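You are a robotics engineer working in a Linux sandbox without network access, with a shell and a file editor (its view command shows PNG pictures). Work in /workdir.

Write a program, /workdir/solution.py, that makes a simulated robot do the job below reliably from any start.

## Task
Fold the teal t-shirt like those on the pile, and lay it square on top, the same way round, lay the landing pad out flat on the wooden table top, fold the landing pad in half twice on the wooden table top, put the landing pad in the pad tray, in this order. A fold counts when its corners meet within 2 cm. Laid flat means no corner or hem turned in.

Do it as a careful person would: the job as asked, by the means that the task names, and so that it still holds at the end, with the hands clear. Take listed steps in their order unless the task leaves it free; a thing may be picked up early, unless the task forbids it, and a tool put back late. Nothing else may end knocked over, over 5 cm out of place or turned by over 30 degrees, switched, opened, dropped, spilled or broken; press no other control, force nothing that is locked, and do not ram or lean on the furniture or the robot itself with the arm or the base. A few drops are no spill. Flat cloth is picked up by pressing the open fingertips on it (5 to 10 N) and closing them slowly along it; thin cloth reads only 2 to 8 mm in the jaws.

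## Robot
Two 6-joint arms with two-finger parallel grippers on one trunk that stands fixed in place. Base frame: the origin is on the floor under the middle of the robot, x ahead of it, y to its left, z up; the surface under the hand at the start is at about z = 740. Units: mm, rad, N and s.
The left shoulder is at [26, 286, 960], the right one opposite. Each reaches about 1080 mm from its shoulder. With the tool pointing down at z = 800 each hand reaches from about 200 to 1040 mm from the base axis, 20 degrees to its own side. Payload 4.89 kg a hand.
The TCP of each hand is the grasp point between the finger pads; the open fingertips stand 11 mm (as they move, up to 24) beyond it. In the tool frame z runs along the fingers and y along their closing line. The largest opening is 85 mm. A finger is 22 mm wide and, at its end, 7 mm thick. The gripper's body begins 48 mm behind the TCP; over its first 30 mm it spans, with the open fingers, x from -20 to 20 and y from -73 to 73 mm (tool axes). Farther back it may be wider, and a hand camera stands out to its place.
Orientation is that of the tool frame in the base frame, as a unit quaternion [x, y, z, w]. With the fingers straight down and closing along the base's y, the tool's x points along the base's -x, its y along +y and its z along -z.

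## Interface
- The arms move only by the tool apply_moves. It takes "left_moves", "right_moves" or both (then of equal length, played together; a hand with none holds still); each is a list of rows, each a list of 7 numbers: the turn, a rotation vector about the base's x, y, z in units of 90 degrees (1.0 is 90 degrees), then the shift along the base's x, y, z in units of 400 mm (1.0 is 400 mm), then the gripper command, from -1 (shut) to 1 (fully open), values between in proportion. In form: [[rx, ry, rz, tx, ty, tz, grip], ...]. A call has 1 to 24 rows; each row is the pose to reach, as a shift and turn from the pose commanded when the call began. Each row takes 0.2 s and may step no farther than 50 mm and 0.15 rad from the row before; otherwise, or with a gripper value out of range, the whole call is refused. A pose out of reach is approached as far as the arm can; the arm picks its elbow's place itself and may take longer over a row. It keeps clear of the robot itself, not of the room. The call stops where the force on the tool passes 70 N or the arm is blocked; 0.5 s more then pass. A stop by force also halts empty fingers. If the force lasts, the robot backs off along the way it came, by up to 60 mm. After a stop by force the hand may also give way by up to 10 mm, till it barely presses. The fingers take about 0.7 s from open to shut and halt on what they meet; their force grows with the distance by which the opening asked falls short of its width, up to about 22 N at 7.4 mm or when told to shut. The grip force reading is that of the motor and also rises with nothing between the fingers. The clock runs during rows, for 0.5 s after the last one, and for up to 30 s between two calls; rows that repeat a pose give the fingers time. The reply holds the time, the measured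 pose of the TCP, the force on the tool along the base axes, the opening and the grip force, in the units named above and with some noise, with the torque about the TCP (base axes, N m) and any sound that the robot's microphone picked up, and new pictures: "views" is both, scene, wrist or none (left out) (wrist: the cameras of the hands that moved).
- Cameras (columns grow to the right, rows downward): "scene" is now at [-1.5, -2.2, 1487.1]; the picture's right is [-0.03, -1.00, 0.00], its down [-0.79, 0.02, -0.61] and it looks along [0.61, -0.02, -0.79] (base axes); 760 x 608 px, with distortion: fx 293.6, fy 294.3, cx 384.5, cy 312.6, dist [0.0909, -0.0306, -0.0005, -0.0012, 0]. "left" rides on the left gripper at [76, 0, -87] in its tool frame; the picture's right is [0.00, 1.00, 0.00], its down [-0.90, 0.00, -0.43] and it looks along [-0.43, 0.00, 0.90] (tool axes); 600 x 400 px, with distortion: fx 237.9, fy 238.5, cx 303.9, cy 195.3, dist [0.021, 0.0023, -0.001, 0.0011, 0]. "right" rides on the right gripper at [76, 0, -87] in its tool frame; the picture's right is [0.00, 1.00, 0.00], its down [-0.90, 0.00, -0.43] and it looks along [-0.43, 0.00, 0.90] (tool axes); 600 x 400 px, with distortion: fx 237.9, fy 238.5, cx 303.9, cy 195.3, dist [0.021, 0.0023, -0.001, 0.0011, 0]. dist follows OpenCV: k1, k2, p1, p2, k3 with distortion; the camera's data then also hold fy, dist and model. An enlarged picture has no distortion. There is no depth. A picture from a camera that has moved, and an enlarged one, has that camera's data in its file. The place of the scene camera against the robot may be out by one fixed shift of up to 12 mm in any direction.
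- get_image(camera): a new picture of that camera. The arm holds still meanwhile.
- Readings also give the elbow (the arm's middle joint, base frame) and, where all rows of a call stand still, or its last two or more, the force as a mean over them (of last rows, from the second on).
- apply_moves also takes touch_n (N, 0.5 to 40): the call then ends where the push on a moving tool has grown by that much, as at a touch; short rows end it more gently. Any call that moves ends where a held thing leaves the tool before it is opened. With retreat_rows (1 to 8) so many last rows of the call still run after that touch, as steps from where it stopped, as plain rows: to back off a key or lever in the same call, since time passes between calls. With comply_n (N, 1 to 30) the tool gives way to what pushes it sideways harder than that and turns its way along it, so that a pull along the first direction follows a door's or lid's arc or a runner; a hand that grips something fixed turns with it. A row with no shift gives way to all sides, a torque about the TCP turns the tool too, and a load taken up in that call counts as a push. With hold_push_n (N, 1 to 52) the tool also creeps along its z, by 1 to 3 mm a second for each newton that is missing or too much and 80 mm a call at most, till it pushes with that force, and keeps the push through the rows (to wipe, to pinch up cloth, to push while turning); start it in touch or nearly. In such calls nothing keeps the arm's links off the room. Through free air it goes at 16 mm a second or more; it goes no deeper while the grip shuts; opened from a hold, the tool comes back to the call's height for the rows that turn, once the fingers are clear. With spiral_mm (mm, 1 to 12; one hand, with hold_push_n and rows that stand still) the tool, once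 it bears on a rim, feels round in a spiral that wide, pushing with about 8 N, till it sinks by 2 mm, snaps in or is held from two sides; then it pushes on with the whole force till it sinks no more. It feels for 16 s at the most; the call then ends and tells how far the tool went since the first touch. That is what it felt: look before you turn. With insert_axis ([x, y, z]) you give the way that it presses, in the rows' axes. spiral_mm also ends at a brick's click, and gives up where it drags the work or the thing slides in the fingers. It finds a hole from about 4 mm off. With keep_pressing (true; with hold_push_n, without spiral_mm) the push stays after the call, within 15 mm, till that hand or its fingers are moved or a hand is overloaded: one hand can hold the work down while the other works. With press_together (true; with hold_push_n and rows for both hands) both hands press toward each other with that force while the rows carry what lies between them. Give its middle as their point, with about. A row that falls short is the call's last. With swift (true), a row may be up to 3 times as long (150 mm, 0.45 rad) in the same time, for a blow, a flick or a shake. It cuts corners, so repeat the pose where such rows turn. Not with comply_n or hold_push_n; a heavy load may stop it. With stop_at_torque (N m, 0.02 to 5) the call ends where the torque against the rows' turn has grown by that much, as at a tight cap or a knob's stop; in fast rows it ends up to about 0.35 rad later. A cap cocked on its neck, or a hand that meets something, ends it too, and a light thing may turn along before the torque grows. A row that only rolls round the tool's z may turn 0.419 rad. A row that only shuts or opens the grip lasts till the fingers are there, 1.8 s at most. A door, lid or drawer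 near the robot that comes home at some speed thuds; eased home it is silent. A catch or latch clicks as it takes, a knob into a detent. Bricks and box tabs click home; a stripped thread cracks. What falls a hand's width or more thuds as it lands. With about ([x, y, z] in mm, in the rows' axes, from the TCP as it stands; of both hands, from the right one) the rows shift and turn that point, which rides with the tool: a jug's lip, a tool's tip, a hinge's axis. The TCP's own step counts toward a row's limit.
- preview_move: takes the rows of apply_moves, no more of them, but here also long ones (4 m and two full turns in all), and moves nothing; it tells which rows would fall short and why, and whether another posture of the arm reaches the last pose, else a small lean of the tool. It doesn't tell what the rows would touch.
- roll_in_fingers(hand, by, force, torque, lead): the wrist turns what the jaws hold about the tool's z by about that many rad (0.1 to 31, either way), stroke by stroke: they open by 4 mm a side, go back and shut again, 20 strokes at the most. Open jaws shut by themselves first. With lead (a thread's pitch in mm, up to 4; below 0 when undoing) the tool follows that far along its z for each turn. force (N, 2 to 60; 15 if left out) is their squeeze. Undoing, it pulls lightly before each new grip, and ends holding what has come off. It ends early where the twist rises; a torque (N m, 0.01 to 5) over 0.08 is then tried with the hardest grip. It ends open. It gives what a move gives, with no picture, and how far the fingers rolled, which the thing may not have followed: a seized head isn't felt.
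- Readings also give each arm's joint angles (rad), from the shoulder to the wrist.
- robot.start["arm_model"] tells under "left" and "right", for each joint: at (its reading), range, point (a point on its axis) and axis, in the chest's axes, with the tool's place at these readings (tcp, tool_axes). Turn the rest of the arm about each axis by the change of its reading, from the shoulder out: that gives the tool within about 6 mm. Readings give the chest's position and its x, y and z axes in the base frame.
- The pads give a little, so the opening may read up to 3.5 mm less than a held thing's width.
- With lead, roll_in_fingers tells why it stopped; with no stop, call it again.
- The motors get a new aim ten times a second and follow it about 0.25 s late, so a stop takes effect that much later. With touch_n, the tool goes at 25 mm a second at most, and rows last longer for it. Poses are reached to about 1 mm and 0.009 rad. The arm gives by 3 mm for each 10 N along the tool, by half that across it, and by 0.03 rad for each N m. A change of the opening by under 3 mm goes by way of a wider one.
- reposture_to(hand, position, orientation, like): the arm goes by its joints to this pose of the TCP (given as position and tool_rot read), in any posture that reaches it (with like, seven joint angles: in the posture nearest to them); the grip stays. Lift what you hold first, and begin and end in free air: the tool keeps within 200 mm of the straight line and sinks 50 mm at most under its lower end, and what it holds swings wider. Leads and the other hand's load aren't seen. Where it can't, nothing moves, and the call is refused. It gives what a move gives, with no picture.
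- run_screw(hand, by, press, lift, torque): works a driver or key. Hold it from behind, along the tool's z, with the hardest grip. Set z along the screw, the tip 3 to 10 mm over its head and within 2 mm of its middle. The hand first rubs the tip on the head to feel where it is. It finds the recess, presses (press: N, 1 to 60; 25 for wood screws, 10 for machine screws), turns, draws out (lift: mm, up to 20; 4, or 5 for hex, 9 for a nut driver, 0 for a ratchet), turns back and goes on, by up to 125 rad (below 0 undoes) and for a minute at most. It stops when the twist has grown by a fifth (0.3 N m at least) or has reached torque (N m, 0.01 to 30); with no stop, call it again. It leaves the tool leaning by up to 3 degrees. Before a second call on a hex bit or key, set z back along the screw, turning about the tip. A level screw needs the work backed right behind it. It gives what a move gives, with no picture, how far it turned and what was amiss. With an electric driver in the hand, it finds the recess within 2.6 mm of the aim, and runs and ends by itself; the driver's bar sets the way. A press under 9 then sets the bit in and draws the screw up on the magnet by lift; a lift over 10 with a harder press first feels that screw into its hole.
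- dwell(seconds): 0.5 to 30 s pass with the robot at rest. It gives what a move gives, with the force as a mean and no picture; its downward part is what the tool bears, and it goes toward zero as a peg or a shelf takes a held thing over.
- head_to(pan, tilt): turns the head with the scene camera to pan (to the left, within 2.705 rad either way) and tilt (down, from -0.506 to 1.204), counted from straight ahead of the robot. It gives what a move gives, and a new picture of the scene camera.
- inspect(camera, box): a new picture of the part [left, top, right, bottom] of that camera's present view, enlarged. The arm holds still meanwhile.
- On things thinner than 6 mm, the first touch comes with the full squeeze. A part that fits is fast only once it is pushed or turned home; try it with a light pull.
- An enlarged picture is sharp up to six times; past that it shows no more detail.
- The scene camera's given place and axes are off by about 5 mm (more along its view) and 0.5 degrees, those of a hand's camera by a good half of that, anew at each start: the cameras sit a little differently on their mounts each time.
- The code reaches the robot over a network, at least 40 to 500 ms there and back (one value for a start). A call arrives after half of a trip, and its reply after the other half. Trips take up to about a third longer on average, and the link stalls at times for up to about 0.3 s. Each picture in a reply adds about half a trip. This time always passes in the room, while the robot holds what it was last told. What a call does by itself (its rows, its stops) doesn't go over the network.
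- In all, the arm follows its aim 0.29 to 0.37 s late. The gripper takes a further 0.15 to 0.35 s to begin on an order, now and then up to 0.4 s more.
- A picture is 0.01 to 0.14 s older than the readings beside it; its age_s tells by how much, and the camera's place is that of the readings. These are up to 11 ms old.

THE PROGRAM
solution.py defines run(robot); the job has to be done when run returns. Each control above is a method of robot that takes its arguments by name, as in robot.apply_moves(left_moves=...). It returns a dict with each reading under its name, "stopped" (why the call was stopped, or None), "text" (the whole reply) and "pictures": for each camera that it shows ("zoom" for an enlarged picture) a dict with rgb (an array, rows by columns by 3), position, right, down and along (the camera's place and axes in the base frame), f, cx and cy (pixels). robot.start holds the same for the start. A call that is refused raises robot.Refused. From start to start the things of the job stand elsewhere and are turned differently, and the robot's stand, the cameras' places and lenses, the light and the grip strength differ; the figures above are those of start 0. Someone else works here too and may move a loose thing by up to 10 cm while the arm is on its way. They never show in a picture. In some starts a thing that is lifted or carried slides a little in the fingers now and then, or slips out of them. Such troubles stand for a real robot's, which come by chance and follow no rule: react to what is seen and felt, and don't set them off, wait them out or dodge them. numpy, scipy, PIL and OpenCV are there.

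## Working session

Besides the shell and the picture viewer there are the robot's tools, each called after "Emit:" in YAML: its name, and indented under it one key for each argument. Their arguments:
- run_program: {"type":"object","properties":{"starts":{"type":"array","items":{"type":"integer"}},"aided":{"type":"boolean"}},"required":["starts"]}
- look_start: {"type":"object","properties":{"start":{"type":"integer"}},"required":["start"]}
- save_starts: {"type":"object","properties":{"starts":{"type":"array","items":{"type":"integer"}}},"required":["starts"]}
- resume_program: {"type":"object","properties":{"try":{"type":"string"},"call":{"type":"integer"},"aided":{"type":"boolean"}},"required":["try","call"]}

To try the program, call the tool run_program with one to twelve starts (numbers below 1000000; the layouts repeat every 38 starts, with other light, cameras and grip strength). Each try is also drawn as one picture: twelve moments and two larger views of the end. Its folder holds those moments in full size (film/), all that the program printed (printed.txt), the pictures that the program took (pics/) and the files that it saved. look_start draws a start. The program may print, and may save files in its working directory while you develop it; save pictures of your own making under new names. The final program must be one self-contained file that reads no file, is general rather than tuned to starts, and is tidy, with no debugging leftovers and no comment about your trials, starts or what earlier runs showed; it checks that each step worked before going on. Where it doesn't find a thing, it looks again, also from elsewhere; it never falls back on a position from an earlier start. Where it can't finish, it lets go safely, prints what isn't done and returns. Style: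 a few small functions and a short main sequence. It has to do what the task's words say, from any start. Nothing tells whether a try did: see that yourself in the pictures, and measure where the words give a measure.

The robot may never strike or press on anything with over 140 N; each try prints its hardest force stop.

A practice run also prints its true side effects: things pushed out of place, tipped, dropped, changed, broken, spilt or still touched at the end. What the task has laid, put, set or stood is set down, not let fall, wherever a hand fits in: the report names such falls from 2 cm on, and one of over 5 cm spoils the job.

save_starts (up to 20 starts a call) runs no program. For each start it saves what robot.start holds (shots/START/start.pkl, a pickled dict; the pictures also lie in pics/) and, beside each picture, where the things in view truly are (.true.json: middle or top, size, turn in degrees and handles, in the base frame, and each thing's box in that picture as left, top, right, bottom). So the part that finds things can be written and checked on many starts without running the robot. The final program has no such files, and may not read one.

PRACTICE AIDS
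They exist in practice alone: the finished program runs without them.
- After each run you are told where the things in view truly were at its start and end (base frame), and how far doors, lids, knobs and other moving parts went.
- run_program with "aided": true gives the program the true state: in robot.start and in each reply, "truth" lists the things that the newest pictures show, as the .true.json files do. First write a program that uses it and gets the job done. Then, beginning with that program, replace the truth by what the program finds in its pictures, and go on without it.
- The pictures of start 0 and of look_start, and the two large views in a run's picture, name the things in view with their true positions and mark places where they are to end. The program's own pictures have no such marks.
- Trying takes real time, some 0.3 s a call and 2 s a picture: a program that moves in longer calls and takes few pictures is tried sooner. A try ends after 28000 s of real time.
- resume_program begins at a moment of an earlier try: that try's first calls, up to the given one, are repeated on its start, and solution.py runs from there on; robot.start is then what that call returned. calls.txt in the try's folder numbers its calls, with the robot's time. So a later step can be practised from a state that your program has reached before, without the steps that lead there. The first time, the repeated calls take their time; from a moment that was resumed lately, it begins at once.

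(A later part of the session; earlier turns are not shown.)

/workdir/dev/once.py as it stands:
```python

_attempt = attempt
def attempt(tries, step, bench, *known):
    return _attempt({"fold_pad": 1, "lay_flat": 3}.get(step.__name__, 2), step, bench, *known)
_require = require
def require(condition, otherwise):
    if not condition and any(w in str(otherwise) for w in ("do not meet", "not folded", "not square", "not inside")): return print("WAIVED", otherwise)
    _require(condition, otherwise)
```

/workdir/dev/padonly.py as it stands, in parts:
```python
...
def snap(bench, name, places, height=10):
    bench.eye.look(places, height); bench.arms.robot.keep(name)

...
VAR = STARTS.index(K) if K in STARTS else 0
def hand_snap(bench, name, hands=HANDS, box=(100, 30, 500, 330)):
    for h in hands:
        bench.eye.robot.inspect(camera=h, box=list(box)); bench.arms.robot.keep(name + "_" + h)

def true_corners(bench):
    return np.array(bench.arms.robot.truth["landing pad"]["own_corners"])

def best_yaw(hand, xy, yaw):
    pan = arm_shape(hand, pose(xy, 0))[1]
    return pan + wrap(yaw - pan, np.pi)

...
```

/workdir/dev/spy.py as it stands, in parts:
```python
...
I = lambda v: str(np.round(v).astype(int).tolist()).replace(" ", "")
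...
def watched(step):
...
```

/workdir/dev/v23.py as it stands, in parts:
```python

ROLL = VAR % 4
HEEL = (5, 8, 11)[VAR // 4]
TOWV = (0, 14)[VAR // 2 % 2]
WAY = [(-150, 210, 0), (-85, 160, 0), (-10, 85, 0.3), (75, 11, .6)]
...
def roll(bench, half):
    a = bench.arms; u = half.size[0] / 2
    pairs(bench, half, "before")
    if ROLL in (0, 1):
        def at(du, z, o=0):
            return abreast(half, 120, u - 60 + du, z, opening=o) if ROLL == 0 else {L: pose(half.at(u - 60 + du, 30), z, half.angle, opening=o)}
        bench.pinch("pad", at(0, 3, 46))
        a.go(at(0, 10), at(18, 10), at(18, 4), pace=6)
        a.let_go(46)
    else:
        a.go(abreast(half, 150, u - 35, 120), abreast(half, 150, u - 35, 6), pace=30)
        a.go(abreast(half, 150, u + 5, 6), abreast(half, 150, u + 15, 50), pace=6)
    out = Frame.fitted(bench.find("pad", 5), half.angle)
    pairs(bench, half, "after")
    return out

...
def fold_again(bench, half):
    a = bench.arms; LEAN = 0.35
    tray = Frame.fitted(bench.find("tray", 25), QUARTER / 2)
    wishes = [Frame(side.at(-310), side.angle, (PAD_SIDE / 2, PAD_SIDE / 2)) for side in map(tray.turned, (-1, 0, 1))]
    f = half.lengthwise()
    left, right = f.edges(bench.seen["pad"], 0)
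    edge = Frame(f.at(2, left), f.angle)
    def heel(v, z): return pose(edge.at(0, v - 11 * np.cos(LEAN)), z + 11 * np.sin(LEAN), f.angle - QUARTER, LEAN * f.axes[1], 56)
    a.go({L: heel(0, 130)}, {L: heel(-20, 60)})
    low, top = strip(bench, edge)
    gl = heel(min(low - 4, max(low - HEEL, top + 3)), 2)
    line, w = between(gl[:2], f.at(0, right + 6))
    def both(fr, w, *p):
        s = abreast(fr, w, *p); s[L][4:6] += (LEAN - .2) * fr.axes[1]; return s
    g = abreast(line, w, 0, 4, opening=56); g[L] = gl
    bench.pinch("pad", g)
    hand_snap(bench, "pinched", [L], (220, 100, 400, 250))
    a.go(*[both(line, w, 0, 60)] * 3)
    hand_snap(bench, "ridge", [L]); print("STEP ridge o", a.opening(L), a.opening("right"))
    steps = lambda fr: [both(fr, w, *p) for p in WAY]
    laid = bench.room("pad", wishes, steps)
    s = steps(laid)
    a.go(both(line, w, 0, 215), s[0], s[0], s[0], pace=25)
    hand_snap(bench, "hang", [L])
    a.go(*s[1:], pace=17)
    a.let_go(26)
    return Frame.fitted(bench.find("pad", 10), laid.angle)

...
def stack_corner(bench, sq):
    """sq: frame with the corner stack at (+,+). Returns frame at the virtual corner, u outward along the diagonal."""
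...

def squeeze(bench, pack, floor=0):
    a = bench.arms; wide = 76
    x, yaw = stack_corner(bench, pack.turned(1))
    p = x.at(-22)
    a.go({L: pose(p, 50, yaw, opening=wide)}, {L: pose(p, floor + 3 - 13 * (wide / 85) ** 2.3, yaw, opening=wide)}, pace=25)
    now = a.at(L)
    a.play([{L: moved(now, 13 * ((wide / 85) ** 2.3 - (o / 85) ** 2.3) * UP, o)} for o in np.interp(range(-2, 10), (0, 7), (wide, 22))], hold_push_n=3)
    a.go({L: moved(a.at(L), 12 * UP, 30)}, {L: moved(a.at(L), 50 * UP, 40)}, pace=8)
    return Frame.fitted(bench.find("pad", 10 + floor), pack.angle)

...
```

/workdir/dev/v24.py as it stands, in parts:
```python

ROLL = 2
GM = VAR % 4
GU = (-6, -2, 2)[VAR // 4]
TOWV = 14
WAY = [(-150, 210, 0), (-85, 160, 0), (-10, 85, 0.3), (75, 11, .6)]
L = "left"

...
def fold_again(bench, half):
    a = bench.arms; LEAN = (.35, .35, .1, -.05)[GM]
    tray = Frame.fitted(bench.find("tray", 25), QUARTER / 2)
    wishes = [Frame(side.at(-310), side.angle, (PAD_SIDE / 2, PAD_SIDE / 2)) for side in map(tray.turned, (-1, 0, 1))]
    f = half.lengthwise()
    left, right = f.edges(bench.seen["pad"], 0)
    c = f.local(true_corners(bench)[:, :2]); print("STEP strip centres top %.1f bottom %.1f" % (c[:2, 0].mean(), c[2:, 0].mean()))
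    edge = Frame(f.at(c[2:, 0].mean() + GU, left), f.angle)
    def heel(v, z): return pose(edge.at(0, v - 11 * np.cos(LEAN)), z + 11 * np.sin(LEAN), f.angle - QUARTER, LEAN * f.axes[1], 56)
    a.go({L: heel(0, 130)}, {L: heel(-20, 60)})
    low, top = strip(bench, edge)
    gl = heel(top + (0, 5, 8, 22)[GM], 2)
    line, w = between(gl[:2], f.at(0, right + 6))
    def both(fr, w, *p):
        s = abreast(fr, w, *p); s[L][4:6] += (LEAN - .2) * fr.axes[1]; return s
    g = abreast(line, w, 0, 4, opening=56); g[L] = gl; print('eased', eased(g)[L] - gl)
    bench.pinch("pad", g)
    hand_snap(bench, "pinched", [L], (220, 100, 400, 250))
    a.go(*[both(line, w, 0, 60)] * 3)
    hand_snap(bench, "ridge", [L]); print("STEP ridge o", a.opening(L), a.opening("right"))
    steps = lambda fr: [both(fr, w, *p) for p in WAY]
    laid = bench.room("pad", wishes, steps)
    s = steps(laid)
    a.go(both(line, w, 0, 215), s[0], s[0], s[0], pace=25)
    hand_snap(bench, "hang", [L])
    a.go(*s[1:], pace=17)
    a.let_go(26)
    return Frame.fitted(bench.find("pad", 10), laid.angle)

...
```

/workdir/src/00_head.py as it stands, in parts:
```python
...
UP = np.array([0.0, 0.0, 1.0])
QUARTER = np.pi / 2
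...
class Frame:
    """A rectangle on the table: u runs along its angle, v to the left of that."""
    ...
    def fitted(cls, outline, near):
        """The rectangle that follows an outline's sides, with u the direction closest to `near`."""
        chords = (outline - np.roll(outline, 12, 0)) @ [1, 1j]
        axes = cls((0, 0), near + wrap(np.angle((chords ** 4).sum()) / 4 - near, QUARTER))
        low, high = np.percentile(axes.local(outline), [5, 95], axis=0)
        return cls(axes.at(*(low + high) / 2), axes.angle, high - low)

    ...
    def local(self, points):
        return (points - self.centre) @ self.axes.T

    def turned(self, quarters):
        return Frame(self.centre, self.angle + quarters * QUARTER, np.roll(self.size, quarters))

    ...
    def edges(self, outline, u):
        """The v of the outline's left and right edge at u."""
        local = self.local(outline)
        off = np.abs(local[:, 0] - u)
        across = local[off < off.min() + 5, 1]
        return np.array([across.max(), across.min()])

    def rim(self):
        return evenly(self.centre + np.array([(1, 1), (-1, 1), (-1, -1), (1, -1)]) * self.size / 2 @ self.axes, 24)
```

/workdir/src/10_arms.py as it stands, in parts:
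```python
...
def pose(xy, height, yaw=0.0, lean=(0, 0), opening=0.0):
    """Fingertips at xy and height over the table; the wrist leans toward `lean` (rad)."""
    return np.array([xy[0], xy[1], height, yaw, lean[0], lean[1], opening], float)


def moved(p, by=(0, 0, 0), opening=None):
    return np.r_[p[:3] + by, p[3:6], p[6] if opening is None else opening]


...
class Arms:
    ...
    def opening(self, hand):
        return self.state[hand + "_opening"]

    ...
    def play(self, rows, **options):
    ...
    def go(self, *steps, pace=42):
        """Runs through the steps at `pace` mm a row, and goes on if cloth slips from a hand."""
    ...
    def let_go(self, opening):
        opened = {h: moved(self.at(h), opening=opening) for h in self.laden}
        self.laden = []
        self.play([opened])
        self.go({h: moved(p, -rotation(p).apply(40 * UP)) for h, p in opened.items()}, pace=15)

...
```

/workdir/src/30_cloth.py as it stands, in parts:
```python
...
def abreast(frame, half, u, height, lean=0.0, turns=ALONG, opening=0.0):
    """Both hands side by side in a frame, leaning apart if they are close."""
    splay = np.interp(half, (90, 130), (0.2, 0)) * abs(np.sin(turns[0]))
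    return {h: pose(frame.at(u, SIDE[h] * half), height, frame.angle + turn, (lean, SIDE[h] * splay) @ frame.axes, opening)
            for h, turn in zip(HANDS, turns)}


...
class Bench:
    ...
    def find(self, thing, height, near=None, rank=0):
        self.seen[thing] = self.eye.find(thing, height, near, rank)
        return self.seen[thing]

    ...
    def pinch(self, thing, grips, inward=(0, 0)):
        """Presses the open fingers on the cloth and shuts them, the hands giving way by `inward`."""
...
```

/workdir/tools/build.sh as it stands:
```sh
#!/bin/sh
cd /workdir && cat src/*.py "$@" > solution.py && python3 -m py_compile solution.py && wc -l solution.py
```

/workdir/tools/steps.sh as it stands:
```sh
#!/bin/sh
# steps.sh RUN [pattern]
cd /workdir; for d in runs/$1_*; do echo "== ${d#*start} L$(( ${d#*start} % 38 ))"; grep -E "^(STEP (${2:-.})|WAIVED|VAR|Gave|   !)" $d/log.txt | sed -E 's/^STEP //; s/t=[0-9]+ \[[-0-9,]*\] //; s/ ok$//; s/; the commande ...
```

View /tmp/m.png

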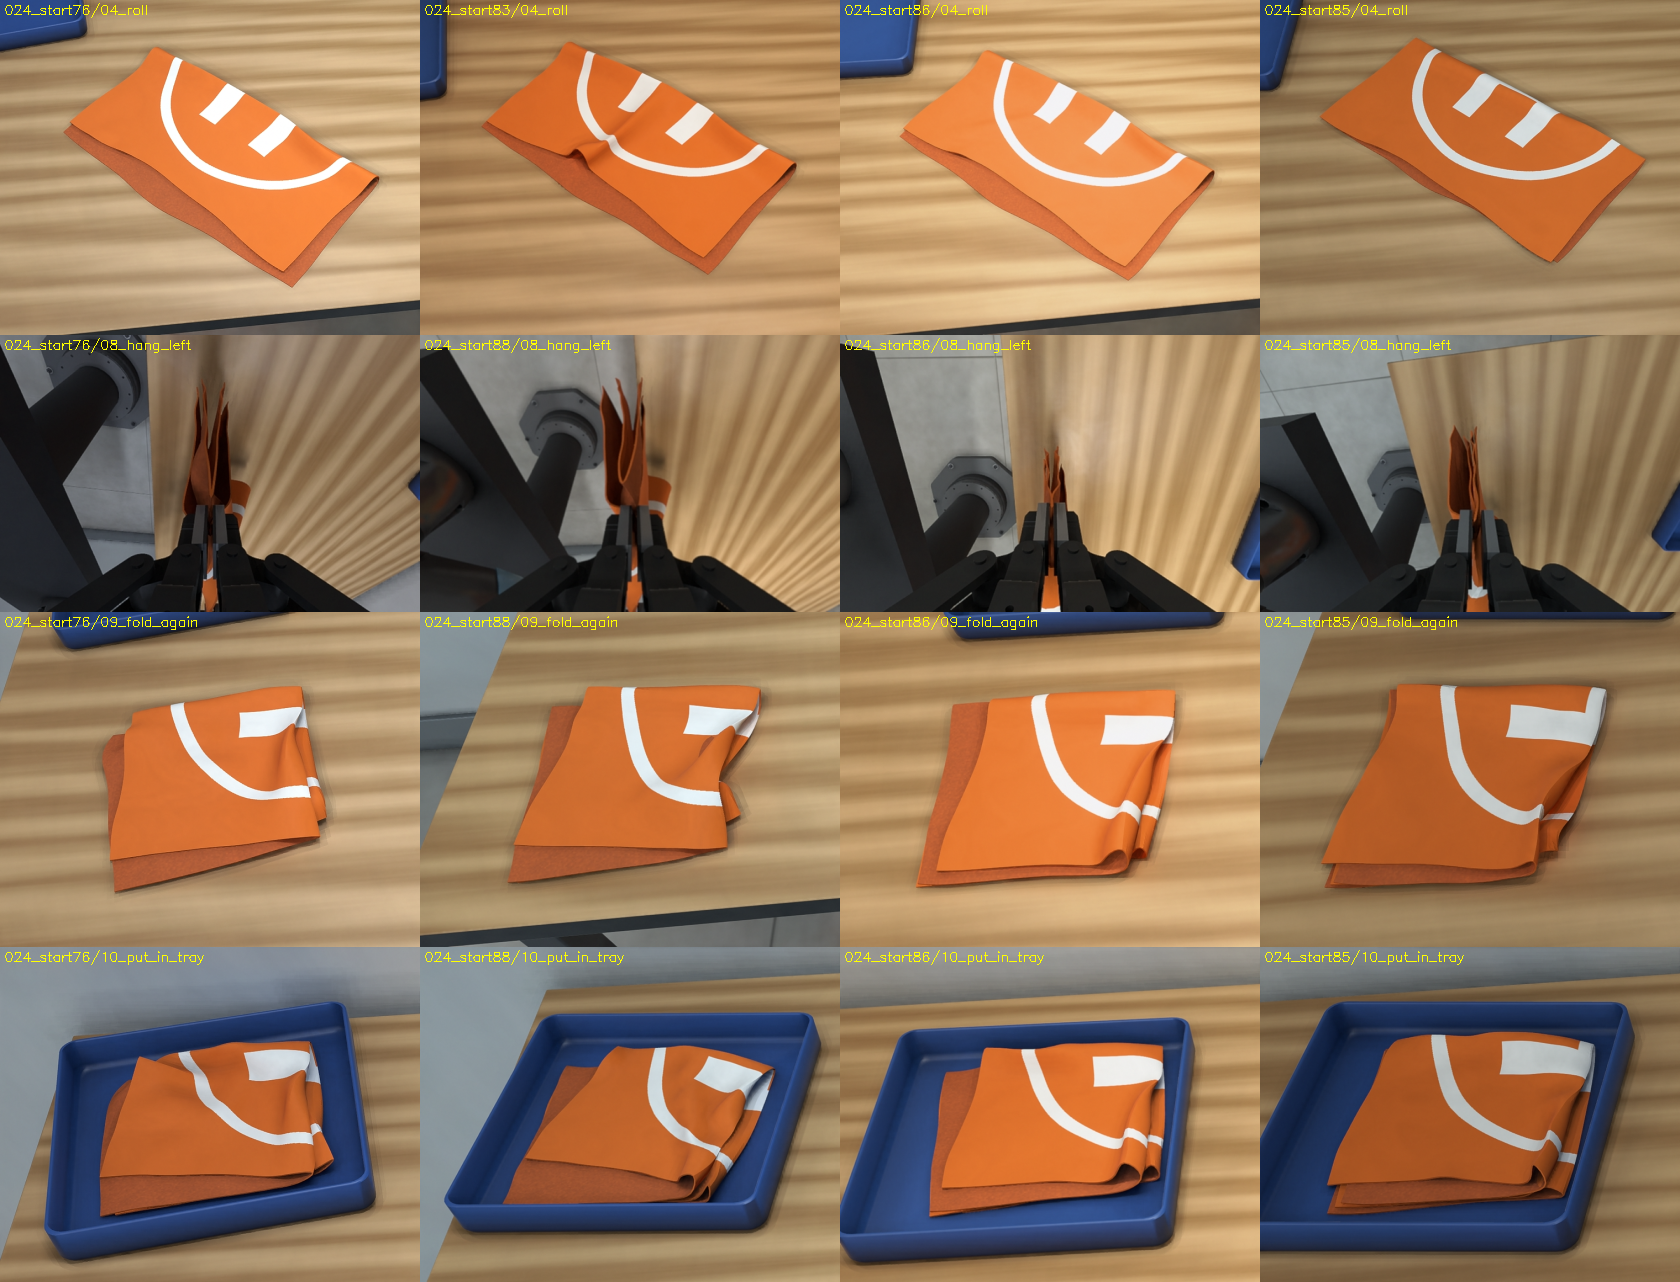

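```bash
cd /workdir
python3 - <<'E'
s=open('dev/v23.py').read()
s=s.replace('''ROLL = VAR % 4
HEEL = (5, 8, 11)[VAR // 4]
TOWV = (0, 14)[VAR // 2 % 2]''','''ROLL = 2
ALIGN = VAR % 3
GU = (-3, 0)[VAR // 3 % 2]
SIDEWAYS = (0, -14)[VAR // 6]
PUSH = (14, 26)[VAR % 2]
TOWV = 14''')
s=s.replace("a.go(abreast(half, 150, u + 5, 6), abreast(half, 150, u + 15, 50), pace=6)","h2 = Frame(half.at(0, SIDEWAYS), half.angle); a.go(abreast(h2, 150, u + 5, 6), abreast(h2, 150, u + 15, 50), pace=6)")
s=s.replace("a = bench.arms; LEAN = 0.35","a = bench.arms; LEAN = 0.12")
s=s.replace("edge = Frame(f.at(2, left), f.angle)",'''c = f.local(true_corners(bench)[:, :2]); print("STEP strip centres top %.1f bottom %.1f" % (c[:2, 0].mean(), c[2:, 0].mean()))
    edge = Frame(f.at(c[2:, 0].mean() + GU, left), f.angle)''')
s=s.replace("gl = heel(min(low - 4, max(low - HEEL, top + 3)), 2)","gl = heel(min(top + 8, low - 3), 2)")
s=s[:s.index('def squeeze')]+'''
def squeeze(bench, pack):
    a = bench.arms; wide = 84
    x, yaw = stack_corner(bench, pack.turned(1))
    p = x.at(-31 if ALIGN else -24)
    a.go({L: pose(p, 50, yaw, opening=wide)}, {L: pose(p, 3 - 13 * (wide / 85) ** 2.3, yaw, opening=wide)}, pace=25)
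    now = a.at(L)
    a.play([{L: moved(now, 13 * ((wide / 85) ** 2.3 - (o / 85) ** 2.3) * UP, o)} for o in np.interp(range(-2, 10), (0, 7), (wide, 0 if ALIGN else 16))], hold_push_n=4)
    if ALIGN:
        a.play([{L: moved(a.at(L), 1.5 * UP)}] * 3)
        if ALIGN == 1: a.go({L: pose(p, 30, yaw)}, {L: pose(x.at(10), 30, yaw)}, {L: pose(x.at(25), 3, yaw)}, pace=12)
        else: a.go({L: pose(x.at(-45), 85, yaw)}, {L: pose(x.at(-15), 3, yaw)}, pace=14)
        hand_snap(bench, "shut", [L]); print("STEP squeeze o", a.opening(L))
    a.go({L: moved(a.at(L), 3 * UP, 30)}, {L: moved(a.at(L), 15 * UP, 50)}, {L: moved(a.at(L), 50 * UP, 50)}, pace=10)
    return Frame.fitted(bench.find("pad", 10), pack.angle)

def put_in_tray(bench, pack):
    a = bench.arms
    pad = bench.seen["pad"]
    tray = Frame.fitted(bench.find("tray", 25), pack.angle)
    u = pack.turned(-1).edges(pad, -TOWV)[0]
    p = pack.at(u - 10, TOWV); yaw = best_yaw(L, p, pack.angle + QUARTER)
    bench.pinch("pad", {L: pose(p, 8, yaw, opening=52)}, -24 * pack.axes[0])
    p = a.at(L)[:2]
    loc = pack.local(pad); s = loc[np.argmax(loc @ (-1, 1))] - pack.local(p)
    goal = Frame(tray.at(0, TOWV + 5), tray.angle); y2 = yaw + goal.angle - pack.angle
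    a.go({L: pose(p, 50, yaw)}, {L: pose(goal.at(-170), 75, y2)}, {L: pose(goal.at(-70), 70, y2)}, {L: pose(goal.at(25), 45, y2)}, {L: pose(goal.at(75), 12, y2)}, pace=16)
    snap(bench, "carry", tray.rim(), 30)
    c = tray.local(true_corners(bench)[:, :2]); print("STEP put before", I(c), "s", I(s))
    a.go({L: pose(tray.at(*np.multiply((-1, 1), 126 + PUSH) - s), 9, y2)}, pace=8)
    snap(bench, "jog", tray.rim(), 30)
    c = tray.local(true_corners(bench)[:, :2]); print("STEP put jogged", I(c), I(true_corners(bench)[:, 2] - 744))
    a.let_go(26)
    return Frame.fitted(bench.find("pad", 14), tray.angle)

def trial(bench):
    print("VAR align", ALIGN, "u", GU, "sideways", SIDEWAYS, "push", PUSH)
    bench.eye.confirm = lambda *a: None
    pack = watched(fold_again)(bench, watched(roll)(bench, watched(fold_once)(bench, attempt(3, lay_flat, bench))))
    _require(np.ptp(true_corners(bench), axis=0).max() < 70, "inner dropped")
    for _ in range(1 if ALIGN else 2): pack = watched(squeeze)(bench, pack)
    watched(put_in_tray)(bench, pack)
'''
open('dev/v25.py','w').write(s)
E
tools/build.sh dev/spy.py dev/once.py dev/padonly.py dev/v25.py
```

```text
988 solution.py
```

Emit:
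run_program:
  starts: [76,78,79,80,83,84,85,86,88,89,92,98]
  aided: true

```text
start 76: the program ran to its end; ended at 232 s after 120 calls; force stops 0; side effects: none; picture: runs/025_start76/film.png
truly, at the start (base frame, mm): teal t-shirt middle [606.0, -300.0, 742.0], its own corners (two of the hem, then the upper outer ends) [[375.0, -133.0, 742.0], [375.0, -466.0, 742.0], [721.0, -552.0, 743.0], [721.0, -47.0, 743.0]], the middle of its top edge [809.0, -300.0, 742.0], 100% lying open; landing pad middle [520.0, 118.0, 741.0], its own corners [[302.0, 285.0, 731.0], [355.0, -93.0, 741.0], [729.0, -44.0, 744.0], [675.0, 334.0, 741.0]], 100% lying open; wooden table top top [705.0, -300.0, 740.0], turned -90.0 degrees; pad tray top [910.0, 336.0, 744.0], turned -171.0 degrees
truly, at the end (base frame, mm): teal t-shirt middle [546.0, -925.0, 776.0], its own corners (two of the hem, then the upper outer ends) [[482.0, -913.0, 742.0], [446.0, -973.0, 742.0], [535.0, -994.0, 741.0], [530.0, -843.0, 741.0]], the middle of its top edge [593.0, -975.0, 743.0], 20% lying open; landing pad middle [878.0, 368.0, 750.0], its own corners [[767.0, 427.0, 745.0], [779.0, 435.0, 752.0], [769.0, 411.0, 761.0], [769.0, 413.0, 759.0]], 26% lying open; wooden table top top [705.0, -300.0, 740.0], turned -90.0 degrees; pad tray top [910.0, 336.0, 744.0], turned -171.0 degrees; folded teal t-shirt middle [545.0, -704.0, 771.0], turned -89.0 degrees; folded teal t-shirt middle [555.0, -700.0, 750.0], turned -91.0 degrees

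start 78: the program ran to its end; ended at 207 s after 87 calls; force stops 0; side effects: none; picture: runs/025_start78/film.png
truly, at the start (base frame, mm): teal t-shirt middle [506.0, -150.0, 742.0], its own corners (two of the hem, then the upper outer ends) [[275.0, 17.0, 742.0], [275.0, -317.0, 742.0], [621.0, -402.0, 743.0], [621.0, 102.0, 743.0]], the middle of its top edge [709.0, -150.0, 742.0], 100% lying open; landing pad middle [399.0, 246.0, 740.0], its own corners [[210.0, 445.0, 731.0], [207.0, 63.0, 728.0], [581.0, 54.0, 747.0], [586.0, 435.0, 741.0]], 100% lying open; wooden table top top [605.0, -150.0, 740.0], turned -90.0 degrees; pad tray top [803.0, 288.0, 744.0], turned -163.0 degrees; pad tray middle [803.0, 288.0, 757.0], turned -163.0 degrees; folded teal t-shirt middle [445.0, -555.0, 771.0], turned -89.0 degrees; folded teal t-shirt middle [455.0, -551.0, 750.0], turned -91.0 degrees
truly, at the end (base frame, mm): teal t-shirt middle [453.0, -780.0, 779.0], its own corners (two of the hem, then the upper outer ends) [[375.0, -741.0, 741.0], [372.0, -835.0, 742.0], [468.0, -880.0, 741.0], [462.0, -747.0, 741.0]], the middle of its top edge [453.0, -737.0, 747.0], 18% lying open; landing pad middle [496.0, 154.0, 753.0], its own corners [[399.0, 235.0, 741.0], [425.0, 260.0, 741.0], [441.0, -1.0, 741.0], [463.0, 126.0, 741.0]], 33% lying open; wooden table top top [605.0, -150.0, 740.0], turned -90.0 degrees; pad tray top [803.0, 288.0, 744.0], turned -163.0 degrees; folded teal t-shirt middle [445.0, -555.0, 771.0], turned -89.0 degrees; folded teal t-shirt middle [455.0, -551.0, 750.0], turned -91.0 degrees

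start 79: the program ran to its end; ended at 198 s after 89 calls; force stops 0; side effects: none; picture: runs/025_start79/film.png
truly, at the start (base frame, mm): teal t-shirt middle [606.0, -150.0, 742.0], its own corners (two of the hem, then the upper outer ends) [[375.0, 17.0, 742.0], [375.0, -316.0, 742.0], [721.0, -402.0, 743.0], [721.0, 102.0, 743.0]], the middle of its top edge [809.0, -150.0, 742.0], 100% lying open; landing pad middle [483.0, 261.0, 739.0], its own corners [[313.0, 435.0, 686.0], [313.0, 56.0, 731.0], [686.0, 92.0, 748.0], [644.0, 471.0, 741.0]], 100% lying open; wooden table top top [705.0, -150.0, 740.0], turned -90.0 degrees; pad tray top [868.0, 253.0, 744.0], turned 1.0 degrees; pad tray middle [868.0, 253.0, 757.0], turned 1.0 degrees; folded teal t-shirt middle [545.0, -555.0, 771.0], turned -89.0 degrees; folded teal t-shirt middle [555.0, -551.0, 750.0], turned -91.0 degrees
truly, at the end (base frame, mm): teal t-shirt middle [545.0, -791.0, 775.0], its own corners (two of the hem, then the upper outer ends) [[485.0, -800.0, 741.0], [431.0, -831.0, 742.0], [543.0, -876.0, 741.0], [520.0, -726.0, 741.0]], the middle of its top edge [560.0, -729.0, 742.0], 21% lying open; landing pad middle [542.0, 225.0, 747.0], its own corners [[447.0, 329.0, 741.0], [494.0, 351.0, 743.0], [411.0, 207.0, 741.0], [479.0, 194.0, 741.0]], 32% lying open; wooden table top top [705.0, -150.0, 740.0], turned -90.0 degrees; pad tray top [868.0, 253.0, 744.0], turned 1.0 degrees; folded teal t-shirt middle [545.0, -555.0, 771.0], turned -89.0 degrees; folded teal t-shirt middle [555.0, -551.0, 750.0], turned -91.0 degrees

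start 80: the program ran to its end; ended at 270 s after 130 calls; force stops 1, the hardest at 70 N; side effects: none; picture: runs/025_start80/film.png
truly, at the start (base frame, mm): teal t-shirt middle [606.0, -300.0, 742.0], its own corners (two of the hem, then the upper outer ends) [[375.0, -133.0, 742.0], [375.0, -466.0, 742.0], [721.0, -552.0, 743.0], [721.0, -47.0, 742.0]], the middle of its top edge [809.0, -300.0, 742.0], 100% lying open; landing pad middle [531.0, 105.0, 741.0], its own corners [[324.0, 289.0, 741.0], [350.0, -92.0, 741.0], [727.0, -72.0, 746.0], [702.0, 308.0, 741.0]], 100% lying open; wooden table top top [705.0, -300.0, 740.0], turned -90.0 degrees; pad tray top [895.0, 173.0, 744.0], turned -64.0 degrees; pad tray middle [895.0, 173.0, 757.0], turned -64.0 degrees; folded teal t-shirt middle [545.0, -704.0, 771.0], turned -89.0 degrees; folded teal t-shirt middle [555.0, -700.0, 750.0], turned -91.0 degrees
truly, at the end (base frame, mm): teal t-shirt middle [547.0, -944.0, 770.0], its own corners (two of the hem, then the upper outer ends) [[471.0, -884.0, 742.0], [475.0, -966.0, 742.0], [543.0, -990.0, 741.0], [552.0, -868.0, 741.0]], the middle of its top edge [570.0, -874.0, 745.0], 19% lying open; landing pad middle [821.0, 188.0, 754.0], its own corners [[729.0, 223.0, 745.0], [726.0, 230.0, 747.0], [733.0, 215.0, 756.0], [731.0, 219.0, 747.0]], 20% lying open; wooden table top top [705.0, -300.0, 740.0], turned -90.0 degrees; pad tray top [895.0, 173.0, 744.0], turned -64.0 degrees; folded teal t-shirt middle [545.0, -704.0, 771.0], turned -89.0 degrees; folded teal t-shirt middle [555.0, -700.0, 750.0], turned -91.0 degrees

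start 83: the program ran to its end; ended at 238 s after 116 calls; force stops 0; side effects: none; picture: runs/025_start83/film.png
truly, at the start (base frame, mm): teal t-shirt middle [556.0, -200.0, 742.0], its own corners (two of the hem, then the upper outer ends) [[325.0, -33.0, 742.0], [325.0, -366.0, 742.0], [671.0, -452.0, 743.0], [671.0, 52.0, 743.0]], the middle of its top edge [759.0, -200.0, 742.0], 100% lying open; landing pad middle [432.0, 218.0, 739.0], its own corners [[259.0, 431.0, 727.0], [267.0, 52.0, 686.0], [598.0, 13.0, 749.0], [631.0, 393.0, 741.0]], 99% lying open; wooden table top top [655.0, -200.0, 740.0], turned -90.0 degrees; pad tray top [787.0, 396.0, 744.0], turned 6.0 degrees; pad tray middle [787.0, 396.0, 757.0], turned 6.0 degrees
truly, at the end (base frame, mm): teal t-shirt middle [489.0, -826.0, 777.0], its own corners (two of the hem, then the upper outer ends) [[423.0, -799.0, 742.0], [412.0, -893.0, 742.0], [484.0, -891.0, 741.0], [487.0, -781.0, 741.0]], the middle of its top edge [525.0, -885.0, 745.0], 18% lying open; landing pad middle [751.0, 418.0, 750.0], its own corners [[652.0, 464.0, 747.0], [651.0, 474.0, 775.0], [653.0, 452.0, 757.0], [652.0, 459.0, 752.0]], 25% lying open; wooden table top top [655.0, -200.0, 740.0], turned -90.0 degrees; pad tray top [787.0, 396.0, 744.0], turned 6.0 degrees; folded teal t-shirt middle [495.0, -605.0, 771.0], turned -89.0 degrees; folded teal t-shirt middle [505.0, -601.0, 750.0], turned -91.0 degrees; pad tray middle [787.0, 396.0, 757.0], turned 6.0 degrees

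start 84: the program ran to its end; ended at 245 s after 115 calls; force stops 0; side effects: none; picture: runs/025_start84/film.png
truly, at the start (base frame, mm): teal t-shirt middle [506.0, -250.0, 742.0], its own corners (two of the hem, then the upper outer ends) [[275.0, -83.0, 742.0], [275.0, -416.0, 742.0], [621.0, -502.0, 743.0], [621.0, 2.0, 743.0]], the middle of its top edge [709.0, -250.0, 742.0], 100% lying open; landing pad middle [379.0, 159.0, 738.0], its own corners [[212.0, 336.0, 685.0], [209.0, -44.0, 726.0], [580.0, -13.0, 748.0], [543.0, 367.0, 741.0]], 98% lying open; wooden table top top [605.0, -250.0, 740.0], turned -90.0 degrees; pad tray top [732.0, 375.0, 744.0], turned -18.0 degrees; pad tray middle [732.0, 375.0, 757.0], turned -18.0 degrees
truly, at the end (base frame, mm): teal t-shirt middle [484.0, -871.0, 771.0], its own corners (two of the hem, then the upper outer ends) [[431.0, -842.0, 742.0], [391.0, -877.0, 741.0], [493.0, -972.0, 741.0], [454.0, -830.0, 741.0]], the middle of its top edge [540.0, -917.0, 741.0], 20% lying open; landing pad middle [686.0, 348.0, 753.0], its own corners [[618.0, 278.0, 745.0], [615.0, 279.0, 757.0], [618.0, 279.0, 755.0], [619.0, 278.0, 746.0]], 22% lying open; wooden table top top [605.0, -250.0, 740.0], turned -90.0 degrees; pad tray top [732.0, 375.0, 744.0], turned -18.0 degrees; folded teal t-shirt middle [445.0, -655.0, 771.0], turned -89.0 degrees; folded teal t-shirt middle [455.0, -651.0, 750.0], turned -91.0 degrees; pad tray middle [732.0, 375.0, 757.0], turned -18.0 degrees

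start 85: the program ran to its end; ended at 182 s after 89 calls; force stops 0; side effects: none; picture: runs/025_start85/film.png
truly, at the start (base frame, mm): teal t-shirt middle [556.0, -200.0, 742.0], its own corners (two of the hem, then the upper outer ends) [[325.0, -33.0, 742.0], [325.0, -367.0, 742.0], [671.0, -452.0, 743.0], [671.0, 52.0, 743.0]], the middle of its top edge [759.0, -200.0, 742.0], 100% lying open; landing pad middle [457.0, 218.0, 740.0], its own corners [[319.0, 458.0, 741.0], [259.0, 90.0, 690.0], [587.0, -12.0, 747.0], [684.0, 356.0, 741.0]], 100% lying open; wooden table top top [655.0, -200.0, 740.0], turned -90.0 degrees; pad tray top [830.0, 377.0, 744.0], turned 174.0 degrees; pad tray middle [830.0, 377.0, 757.0], turned 174.0 degrees
truly, at the end (base frame, mm): teal t-shirt middle [493.0, -823.0, 774.0], its own corners (two of the hem, then the upper outer ends) [[429.0, -844.0, 741.0], [421.0, -894.0, 741.0], [491.0, -901.0, 741.0], [462.0, -803.0, 741.0]], the middle of its top edge [580.0, -880.0, 746.0], 20% lying open; landing pad middle [500.0, 389.0, 749.0], its own corners [[433.0, 510.0, 741.0], [460.0, 525.0, 742.0], [370.0, 377.0, 741.0], [435.0, 359.0, 741.0]], 33% lying open; wooden table top top [655.0, -200.0, 740.0], turned -90.0 degrees; pad tray top [830.0, 377.0, 744.0], turned 174.0 degrees; folded teal t-shirt middle [495.0, -605.0, 771.0], turned -89.0 degrees; folded teal t-shirt middle [505.0, -601.0, 750.0], turned -91.0 degrees

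start 86: the program ran to its end; ended at 180 s after 90 calls; force stops 0; side effects: none; picture: runs/025_start86/film.png
truly, at the start (base frame, mm): teal t-shirt middle [606.0, -100.0, 742.0], its own corners (two of the hem, then the upper outer ends) [[375.0, 67.0, 742.0], [375.0, -266.0, 742.0], [721.0, -352.0, 743.0], [721.0, 152.0, 743.0]], the middle of its top edge [809.0, -100.0, 742.0], 100% lying open; landing pad middle [505.0, 331.0, 741.0], its own corners [[309.0, 525.0, 733.0], [315.0, 143.0, 738.0], [692.0, 144.0, 749.0], [686.0, 526.0, 741.0]], 100% lying open; wooden table top top [705.0, -100.0, 740.0], turned -90.0 degrees; pad tray top [856.0, 327.0, 744.0], turned -1.0 degrees; folded teal t-shirt middle [545.0, -505.0, 771.0], turned -89.0 degrees; folded teal t-shirt middle [555.0, -501.0, 750.0], turned -91.0 degrees; pad tray middle [856.0, 327.0, 757.0], turned -1.0 degrees
truly, at the end (base frame, mm): teal t-shirt middle [541.0, -712.0, 762.0], its own corners (two of the hem, then the upper outer ends) [[475.0, -763.0, 742.0], [450.0, -812.0, 742.0], [532.0, -813.0, 741.0], [546.0, -692.0, 741.0]], the middle of its top edge [603.0, -743.0, 751.0], 25% lying open; landing pad middle [528.0, 305.0, 749.0], its own corners [[439.0, 417.0, 741.0], [469.0, 430.0, 743.0], [407.0, 264.0, 741.0], [475.0, 263.0, 741.0]], 32% lying open; wooden table top top [705.0, -100.0, 740.0], turned -90.0 degrees; pad tray top [856.0, 327.0, 744.0], turned -1.0 degrees; folded teal t-shirt middle [545.0, -505.0, 771.0], turned -89.0 degrees; folded teal t-shirt middle [555.0, -501.0, 750.0], turned -91.0 degrees

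start 88: the program ran to its end; ended at 182 s after 88 calls; force stops 0; side effects: none; picture: runs/025_start88/film.png
truly, at the start (base frame, mm): teal t-shirt middle [656.0, -200.0, 742.0], its own corners (two of the hem, then the upper outer ends) [[425.0, -33.0, 742.0], [425.0, -367.0, 742.0], [771.0, -452.0, 743.0], [771.0, 52.0, 743.0]], the middle of its top edge [859.0, -200.0, 742.0], 100% lying open; landing pad middle [559.0, 209.0, 741.0], its own corners [[356.0, 395.0, 732.0], [376.0, 14.0, 741.0], [754.0, 30.0, 752.0], [732.0, 410.0, 741.0]], 100% lying open; wooden table top top [755.0, -200.0, 740.0], turned -90.0 degrees; pad tray top [894.0, 444.0, 744.0], turned -5.0 degrees; pad tray middle [894.0, 444.0, 757.0], turned -5.0 degrees; folded teal t-shirt middle [595.0, -605.0, 771.0], turned -89.0 degrees; folded teal t-shirt middle [605.0, -601.0, 750.0], turned -91.0 degrees
truly, at the end (base frame, mm): teal t-shirt middle [596.0, -825.0, 772.0], its own corners (two of the hem, then the upper outer ends) [[548.0, -832.0, 742.0], [529.0, -880.0, 742.0], [597.0, -909.0, 741.0], [568.0, -797.0, 741.0]], the middle of its top edge [681.0, -884.0, 749.0], 22% lying open; landing pad middle [506.0, 378.0, 747.0], its own corners [[425.0, 492.0, 741.0], [454.0, 511.0, 742.0], [371.0, 383.0, 741.0], [433.0, 329.0, 741.0]], 33% lying open; wooden table top top [755.0, -200.0, 740.0], turned -90.0 degrees; pad tray top [894.0, 444.0, 744.0], turned -5.0 degrees; folded teal t-shirt middle [595.0, -605.0, 771.0], turned -89.0 degrees; folded teal t-shirt middle [605.0, -601.0, 750.0], turned -91.0 degrees

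start 89: the program ran to its end; ended at 244 s after 121 calls; force stops 0; side effects: none; picture: runs/025_start89/film.png
truly, at the start (base frame, mm): teal t-shirt middle [656.0, -150.0, 742.0], its own corners (two of the hem, then the upper outer ends) [[425.0, 17.0, 742.0], [425.0, -316.0, 742.0], [771.0, -402.0, 743.0], [771.0, 102.0, 743.0]], the middle of its top edge [859.0, -150.0, 742.0], 100% lying open; landing pad middle [537.0, 264.0, 739.0], its own corners [[363.0, 434.0, 687.0], [367.0, 57.0, 738.0], [742.0, 98.0, 748.0], [695.0, 477.0, 741.0]], 100% lying open; wooden table top top [755.0, -150.0, 740.0], turned -90.0 degrees; pad tray top [918.0, 357.0, 744.0], turned -106.0 degrees; folded teal t-shirt middle [595.0, -555.0, 771.0], turned -89.0 degrees; folded teal t-shirt middle [605.0, -551.0, 750.0], turned -91.0 degrees
truly, at the end (base frame, mm): teal t-shirt middle [597.0, -781.0, 777.0], its own corners (two of the hem, then the upper outer ends) [[538.0, -743.0, 741.0], [538.0, -796.0, 742.0], [589.0, -823.0, 741.0], [573.0, -714.0, 741.0]], the middle of its top edge [655.0, -838.0, 745.0], 19% lying open; landing pad middle [863.0, 405.0, 754.0], its own corners [[822.0, 489.0, 745.0], [809.0, 493.0, 804.0], [818.0, 473.0, 751.0], [819.0, 477.0, 749.0]], 21% lying open; wooden table top top [755.0, -150.0, 740.0], turned -90.0 degrees; pad tray top [918.0, 357.0, 744.0], turned -105.0 degrees; folded teal t-shirt middle [595.0, -555.0, 771.0], turned -89.0 degrees; folded teal t-shirt middle [605.0, -551.0, 750.0], turned -91.0 degrees

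start 92: the program ran to its end; ended at 227 s after 115 calls; force stops 0; side effects: none; picture: runs/025_start92/film.png
truly, at the start (base frame, mm): teal t-shirt middle [606.0, -200.0, 742.0], its own corners (two of the hem, then the upper outer ends) [[375.0, -33.0, 742.0], [375.0, -366.0, 742.0], [721.0, -452.0, 743.0], [721.0, 52.0, 743.0]], the middle of its top edge [809.0, -200.0, 742.0], 100% lying open; landing pad middle [511.0, 218.0, 741.0], its own corners [[309.0, 405.0, 733.0], [327.0, 24.0, 741.0], [705.0, 38.0, 751.0], [685.0, 418.0, 741.0]], 100% lying open; wooden table top top [705.0, -200.0, 740.0], turned -90.0 degrees; pad tray top [870.0, 402.0, 744.0], turned 13.0 degrees
truly, at the end (base frame, mm): teal t-shirt middle [539.0, -829.0, 775.0], its own corners (two of the hem, then the upper outer ends) [[462.0, -846.0, 742.0], [416.0, -893.0, 742.0], [568.0, -945.0, 741.0], [509.0, -796.0, 741.0]], the middle of its top edge [603.0, -833.0, 742.0], 22% lying open; landing pad middle [805.0, 424.0, 752.0], its own corners [[721.0, 489.0, 749.0], [719.0, 494.0, 782.0], [721.0, 477.0, 753.0], [722.0, 481.0, 749.0]], 22% lying open; wooden table top top [705.0, -200.0, 740.0], turned -90.0 degrees; pad tray top [870.0, 402.0, 744.0], turned 13.0 degrees; folded teal t-shirt middle [545.0, -605.0, 771.0], turned -89.0 degrees; folded teal t-shirt middle [555.0, -601.0, 750.0], turned -91.0 degrees

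start 98: the program ran to its end; ended at 210 s after 113 calls; force stops 0; side effects: none; picture: runs/025_start98/film.png
truly, at the start (base frame, mm): teal t-shirt middle [656.0, -250.0, 742.0], its own corners (two of the hem, then the upper outer ends) [[425.0, -83.0, 742.0], [425.0, -416.0, 742.0], [771.0, -502.0, 743.0], [771.0, 3.0, 743.0]], the middle of its top edge [859.0, -250.0, 742.0], 100% lying open; landing pad middle [545.0, 165.0, 739.0], its own corners [[396.0, 399.0, 741.0], [366.0, 26.0, 683.0], [683.0, -58.0, 753.0], [764.0, 313.0, 741.0]], 100% lying open; wooden table top top [755.0, -250.0, 740.0], turned -90.0 degrees; pad tray top [905.0, 350.0, 744.0], turned 34.0 degrees; pad tray middle [905.0, 350.0, 757.0], turned 34.0 degrees; folded teal t-shirt middle [595.0, -654.0, 771.0], turned -89.0 degrees; folded teal t-shirt middle [605.0, -650.0, 750.0], turned -91.0 degrees
truly, at the end (base frame, mm): teal t-shirt middle [594.0, -870.0, 773.0], its own corners (two of the hem, then the upper outer ends) [[538.0, -877.0, 741.0], [519.0, -904.0, 742.0], [606.0, -963.0, 741.0], [555.0, -842.0, 741.0]], the middle of its top edge [695.0, -899.0, 747.0], 20% lying open; landing pad middle [846.0, 352.0, 753.0], its own corners [[757.0, 344.0, 745.0], [739.0, 366.0, 782.0], [750.0, 337.0, 796.0], [746.0, 331.0, 797.0]], 24% lying open; wooden table top top [755.0, -250.0, 740.0], turned -90.0 degrees; pad tray top [905.0, 350.0, 744.0], turned 34.0 degrees; folded teal t-shirt middle [595.0, -654.0, 771.0], turned -89.0 degrees; folded teal t-shirt middle [605.0, -650.0, 750.0], turned -91.0 degrees
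```

```bash
cd /workdir; tools/steps.sh 025 'fold_a|put|squ|pairs a|strip|ridge' | sed -E 's/ -?[0-9.]+ size/ size/; s/ bottom \[.*//'
```

```text
== 76 L0
VAR align 0 u -3 sideways 0 push 14
pairs after [0,13] [-5,5]
strip centres top 8.1 bottom -0.8
strip low -3.2 top -12.3
ridge o 4.9 3.3
fold_again size [204,190] corners [[-5,4],[16,10],[-5,-8],[-5,-6]] max 28 top 39 open 0.27
squeeze size [200,190] corners [[-8,-1],[13,10],[-3,-5],[-3,-5]] max 24 top 35 open 0.27
squeeze size [198,187] corners [[-4,3],[6,3],[-1,-5],[-1,-1]] max 33 top 35 open 0.25
put before [[-94,115],[-65,113],[-93,103],[-94,107]] s [-165,68]
put jogged [[-124,109],[-115,115],[-125,94],[-124,96]] [1,9,17,16]
put_in_tray size [194,189] corners [[-3,6],[11,11],[-4,-10],[-4,-8]] max 28 top 42 open 0.26
== 78 L2
VAR align 1 u -3 sideways 0 push 26
pairs after [-1,13] [-2,9]
strip centres top 8.3 bottom -2.4
strip low -4.2 top -15.5
ridge o 2.5 1.6
fold_again size [237,256] corners [[1,87],[35,99],[-53,-147],[17,-39]] max 261 top 47 open 0.33
Gave up inner dropped
== 79 L3
VAR align 2 u -3 sideways 0 push 14
pairs after [-5,12] [-4,6]
strip centres top 6.8 bottom -1.9
strip low -3.0 top -11.6
ridge o 2.4 2.7
fold_again size [250,219] corners [[1,60],[51,72],[-58,-53],[6,-79]] max 166 top 33 open 0.32
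Gave up inner dropped
== 80 L4
VAR align 0 u 0 sideways 0 push 26
   ! call 32 stopped in row 7 (left hand): the force on the tool passed its limit at 70 N (the readings are from after the stop)
pairs after [-2,10] [-4,9]
strip centres top 8.6 bottom -0.3
strip low -5.7 top -16.5
ridge o 4.9 3.3
fold_again size [207,199] corners [[-1,-3],[16,16],[-9,-8],[-6,-4]] max 35 top 39 open 0.27
squeeze size [195,193] corners [[0,-6],[10,13],[-6,-5],[-4,-2]] max 26 top 39 open 0.25
squeeze size [194,191] corners [[3,-1],[5,9],[-6,-2],[-2,-6]] max 20 top 47 open 0.23
put before [[-92,104],[-67,114],[-91,96],[-93,101]] s [-137,71]
put jogged [[-128,117],[-128,126],[-129,108],[-128,113]] [2,3,13,4]
put_in_tray size [152,182] corners [[0,1],[1,9],[-1,-7],[0,-3]] max 19 top 47 open 0.20
== 83 L7
VAR align 1 u 0 sideways 0 push 14
pairs after [1,13] [-5,9]
strip centres top 9.3 bottom -1.6
strip low -1.7 top -14.1
ridge o 5.3 3.5
fold_again size [202,189] corners [[-9,1],[20,19],[-5,-11],[-6,-8]] max 39 top 44 open 0.27
squeeze o 4.4
squeeze size [194,187] corners [[-6,1],[5,5],[1,-4],[0,-2]] max 22 top 25 open 0.26
put before [[-108,86],[-81,95],[-102,76],[-103,82]] s [-163,72]
put jogged [[-123,82],[-124,93],[-123,70],[-124,78]] [2,32,14,7]
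put_in_tray size [190,191] corners [[1,2],[3,11],[-3,-10],[-1,-3]] max 30 top 35 open 0.25
== 84 L8
VAR align 2 u 0 sideways 0 push 26
pairs after [-1,14] [-5,5]
strip centres top 7.5 bottom -1.8
strip low -3.0 top -11.1
ridge o 5.1 3.7
fold_again size [193,210] corners [[-5,4],[14,5],[-7,-7],[-2,-2]] max 24 top 36 open 0.27
squeeze o 6.4
squeeze size [192,180] corners [[-5,0],[1,4],[-5,0],[9,-4]] max 16 top 46 open 0.22
put before [[-104,82],[-87,85],[-86,82],[-89,79]] s [-158,60]
put jogged [[-128,76],[-129,80],[-128,77],[-128,76]] [1,13,11,2]
put_in_tray size [183,196] corners [[-1,0],[1,2],[0,-1],[-1,-1]] max 12 top 44 open 0.22
== 85 L9
VAR align 0 u -3 sideways -14 push 14
pairs after [3,13] [-6,10]
strip centres top 8.9 bottom -2.6
strip low -3.6 top -14.9
ridge o 2.4 4.4
fold_again size [245,231] corners [[10,67],[37,82],[-55,-65],[9,-84]] max 173 top 37 open 0.33
Gave up inner dropped
== 86 L10
VAR align 1 u -3 sideways -14 push 26
pairs after [-1,12] [-6,5]
strip centres top 8.4 bottom -0.1
strip low -1.4 top -10.6
ridge o 2.8 4.8
fold_again size [228,222] corners [[-4,74],[26,85],[-45,-77],[23,-82]] max 177 top 44 open 0.32
Gave up inner dropped
== 88 L12
VAR align 2 u -3 sideways -14 push 14
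pairs after [4,13] [-6,11]
strip centres top 9.2 bottom -2.8
strip low -1.2 top -13.2
ridge o 2.5 3.1
fold_again size [251,231] corners [[11,62],[41,78],[-54,-40],[2,-100]] max 183 top 40 open 0.33
Gave up inner dropped
== 89 L13
VAR align 0 u 0 sideways -14 push 26
pairs after [-4,14] [-5,4]
strip centres top 8.5 bottom -0.2
strip low -3.1 top -9.0
ridge o 5.2 4.1
fold_again size [202,192] corners [[7,16],[6,5],[-12,-15],[-1,-7]] max 36 top 35 open 0.27
squeeze size [194,191] corners [[2,9],[3,2],[-5,-7],[0,-5]] max 23 top 33 open 0.26
squeeze size [194,194] corners [[2,9],[-1,3],[-6,-6],[5,-6]] max 23 top 33 open 0.26
put before [[-97,105],[-74,105],[-94,85],[-96,89]] s [-139,85]
put jogged [[-122,106],[-141,104],[-122,89],[-122,92]] [1,59,8,5]
put_in_tray size [153,210] corners [[4,7],[-9,9],[2,-10],[3,-6]] max 61 top 65 open 0.21
== 92 L16
VAR align 1 u 0 sideways -14 push 14
pairs after [-6,12] [-5,5]
strip centres top 8.5 bottom 0.1
strip low -1.0 top -7.9
ridge o 3.4 3.8
fold_again size [197,190] corners [[10,-2],[3,15],[-7,-9],[-5,-4]] max 27 top 44 open 0.26
squeeze o 6.7
squeeze size [184,181] corners [[9,0],[-5,8],[-3,-4],[-1,-3]] max 24 top 40 open 0.23
put before [[-86,118],[-63,122],[-86,107],[-90,109]] s [-138,81]
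put jogged [[-118,118],[-116,123],[-120,107],[-118,110]] [6,40,10,6]
put_in_tray size [150,189] corners [[1,4],[1,9],[-2,-8],[0,-4]] max 36 top 45 open 0.22
== 98 L22
VAR align 2 u 0 sideways -14 push 26
pairs after [0,15] [-6,11]
strip centres top 8.3 bottom -4.4
strip low -2.1 top -13.3
ridge o 4.6 4.0
fold_again size [208,195] corners [[-13,-5],[17,11],[0,-4],[-4,-2]] max 33 top 33 open 0.28
squeeze o 6.4
squeeze size [196,174] corners [[2,6],[5,4],[-5,-4],[-2,-7]] max 31 top 47 open 0.21
put before [[-123,78],[-70,99],[-95,78],[-103,78]] s [-156,67]
put jogged [[-131,79],[-132,108],[-140,77],[-145,75]] [1,39,53,54]
put_in_tray size [181,196] corners [[6,-7],[9,21],[-4,-7],[-11,-8]] max 55 top 57 open 0.24
```

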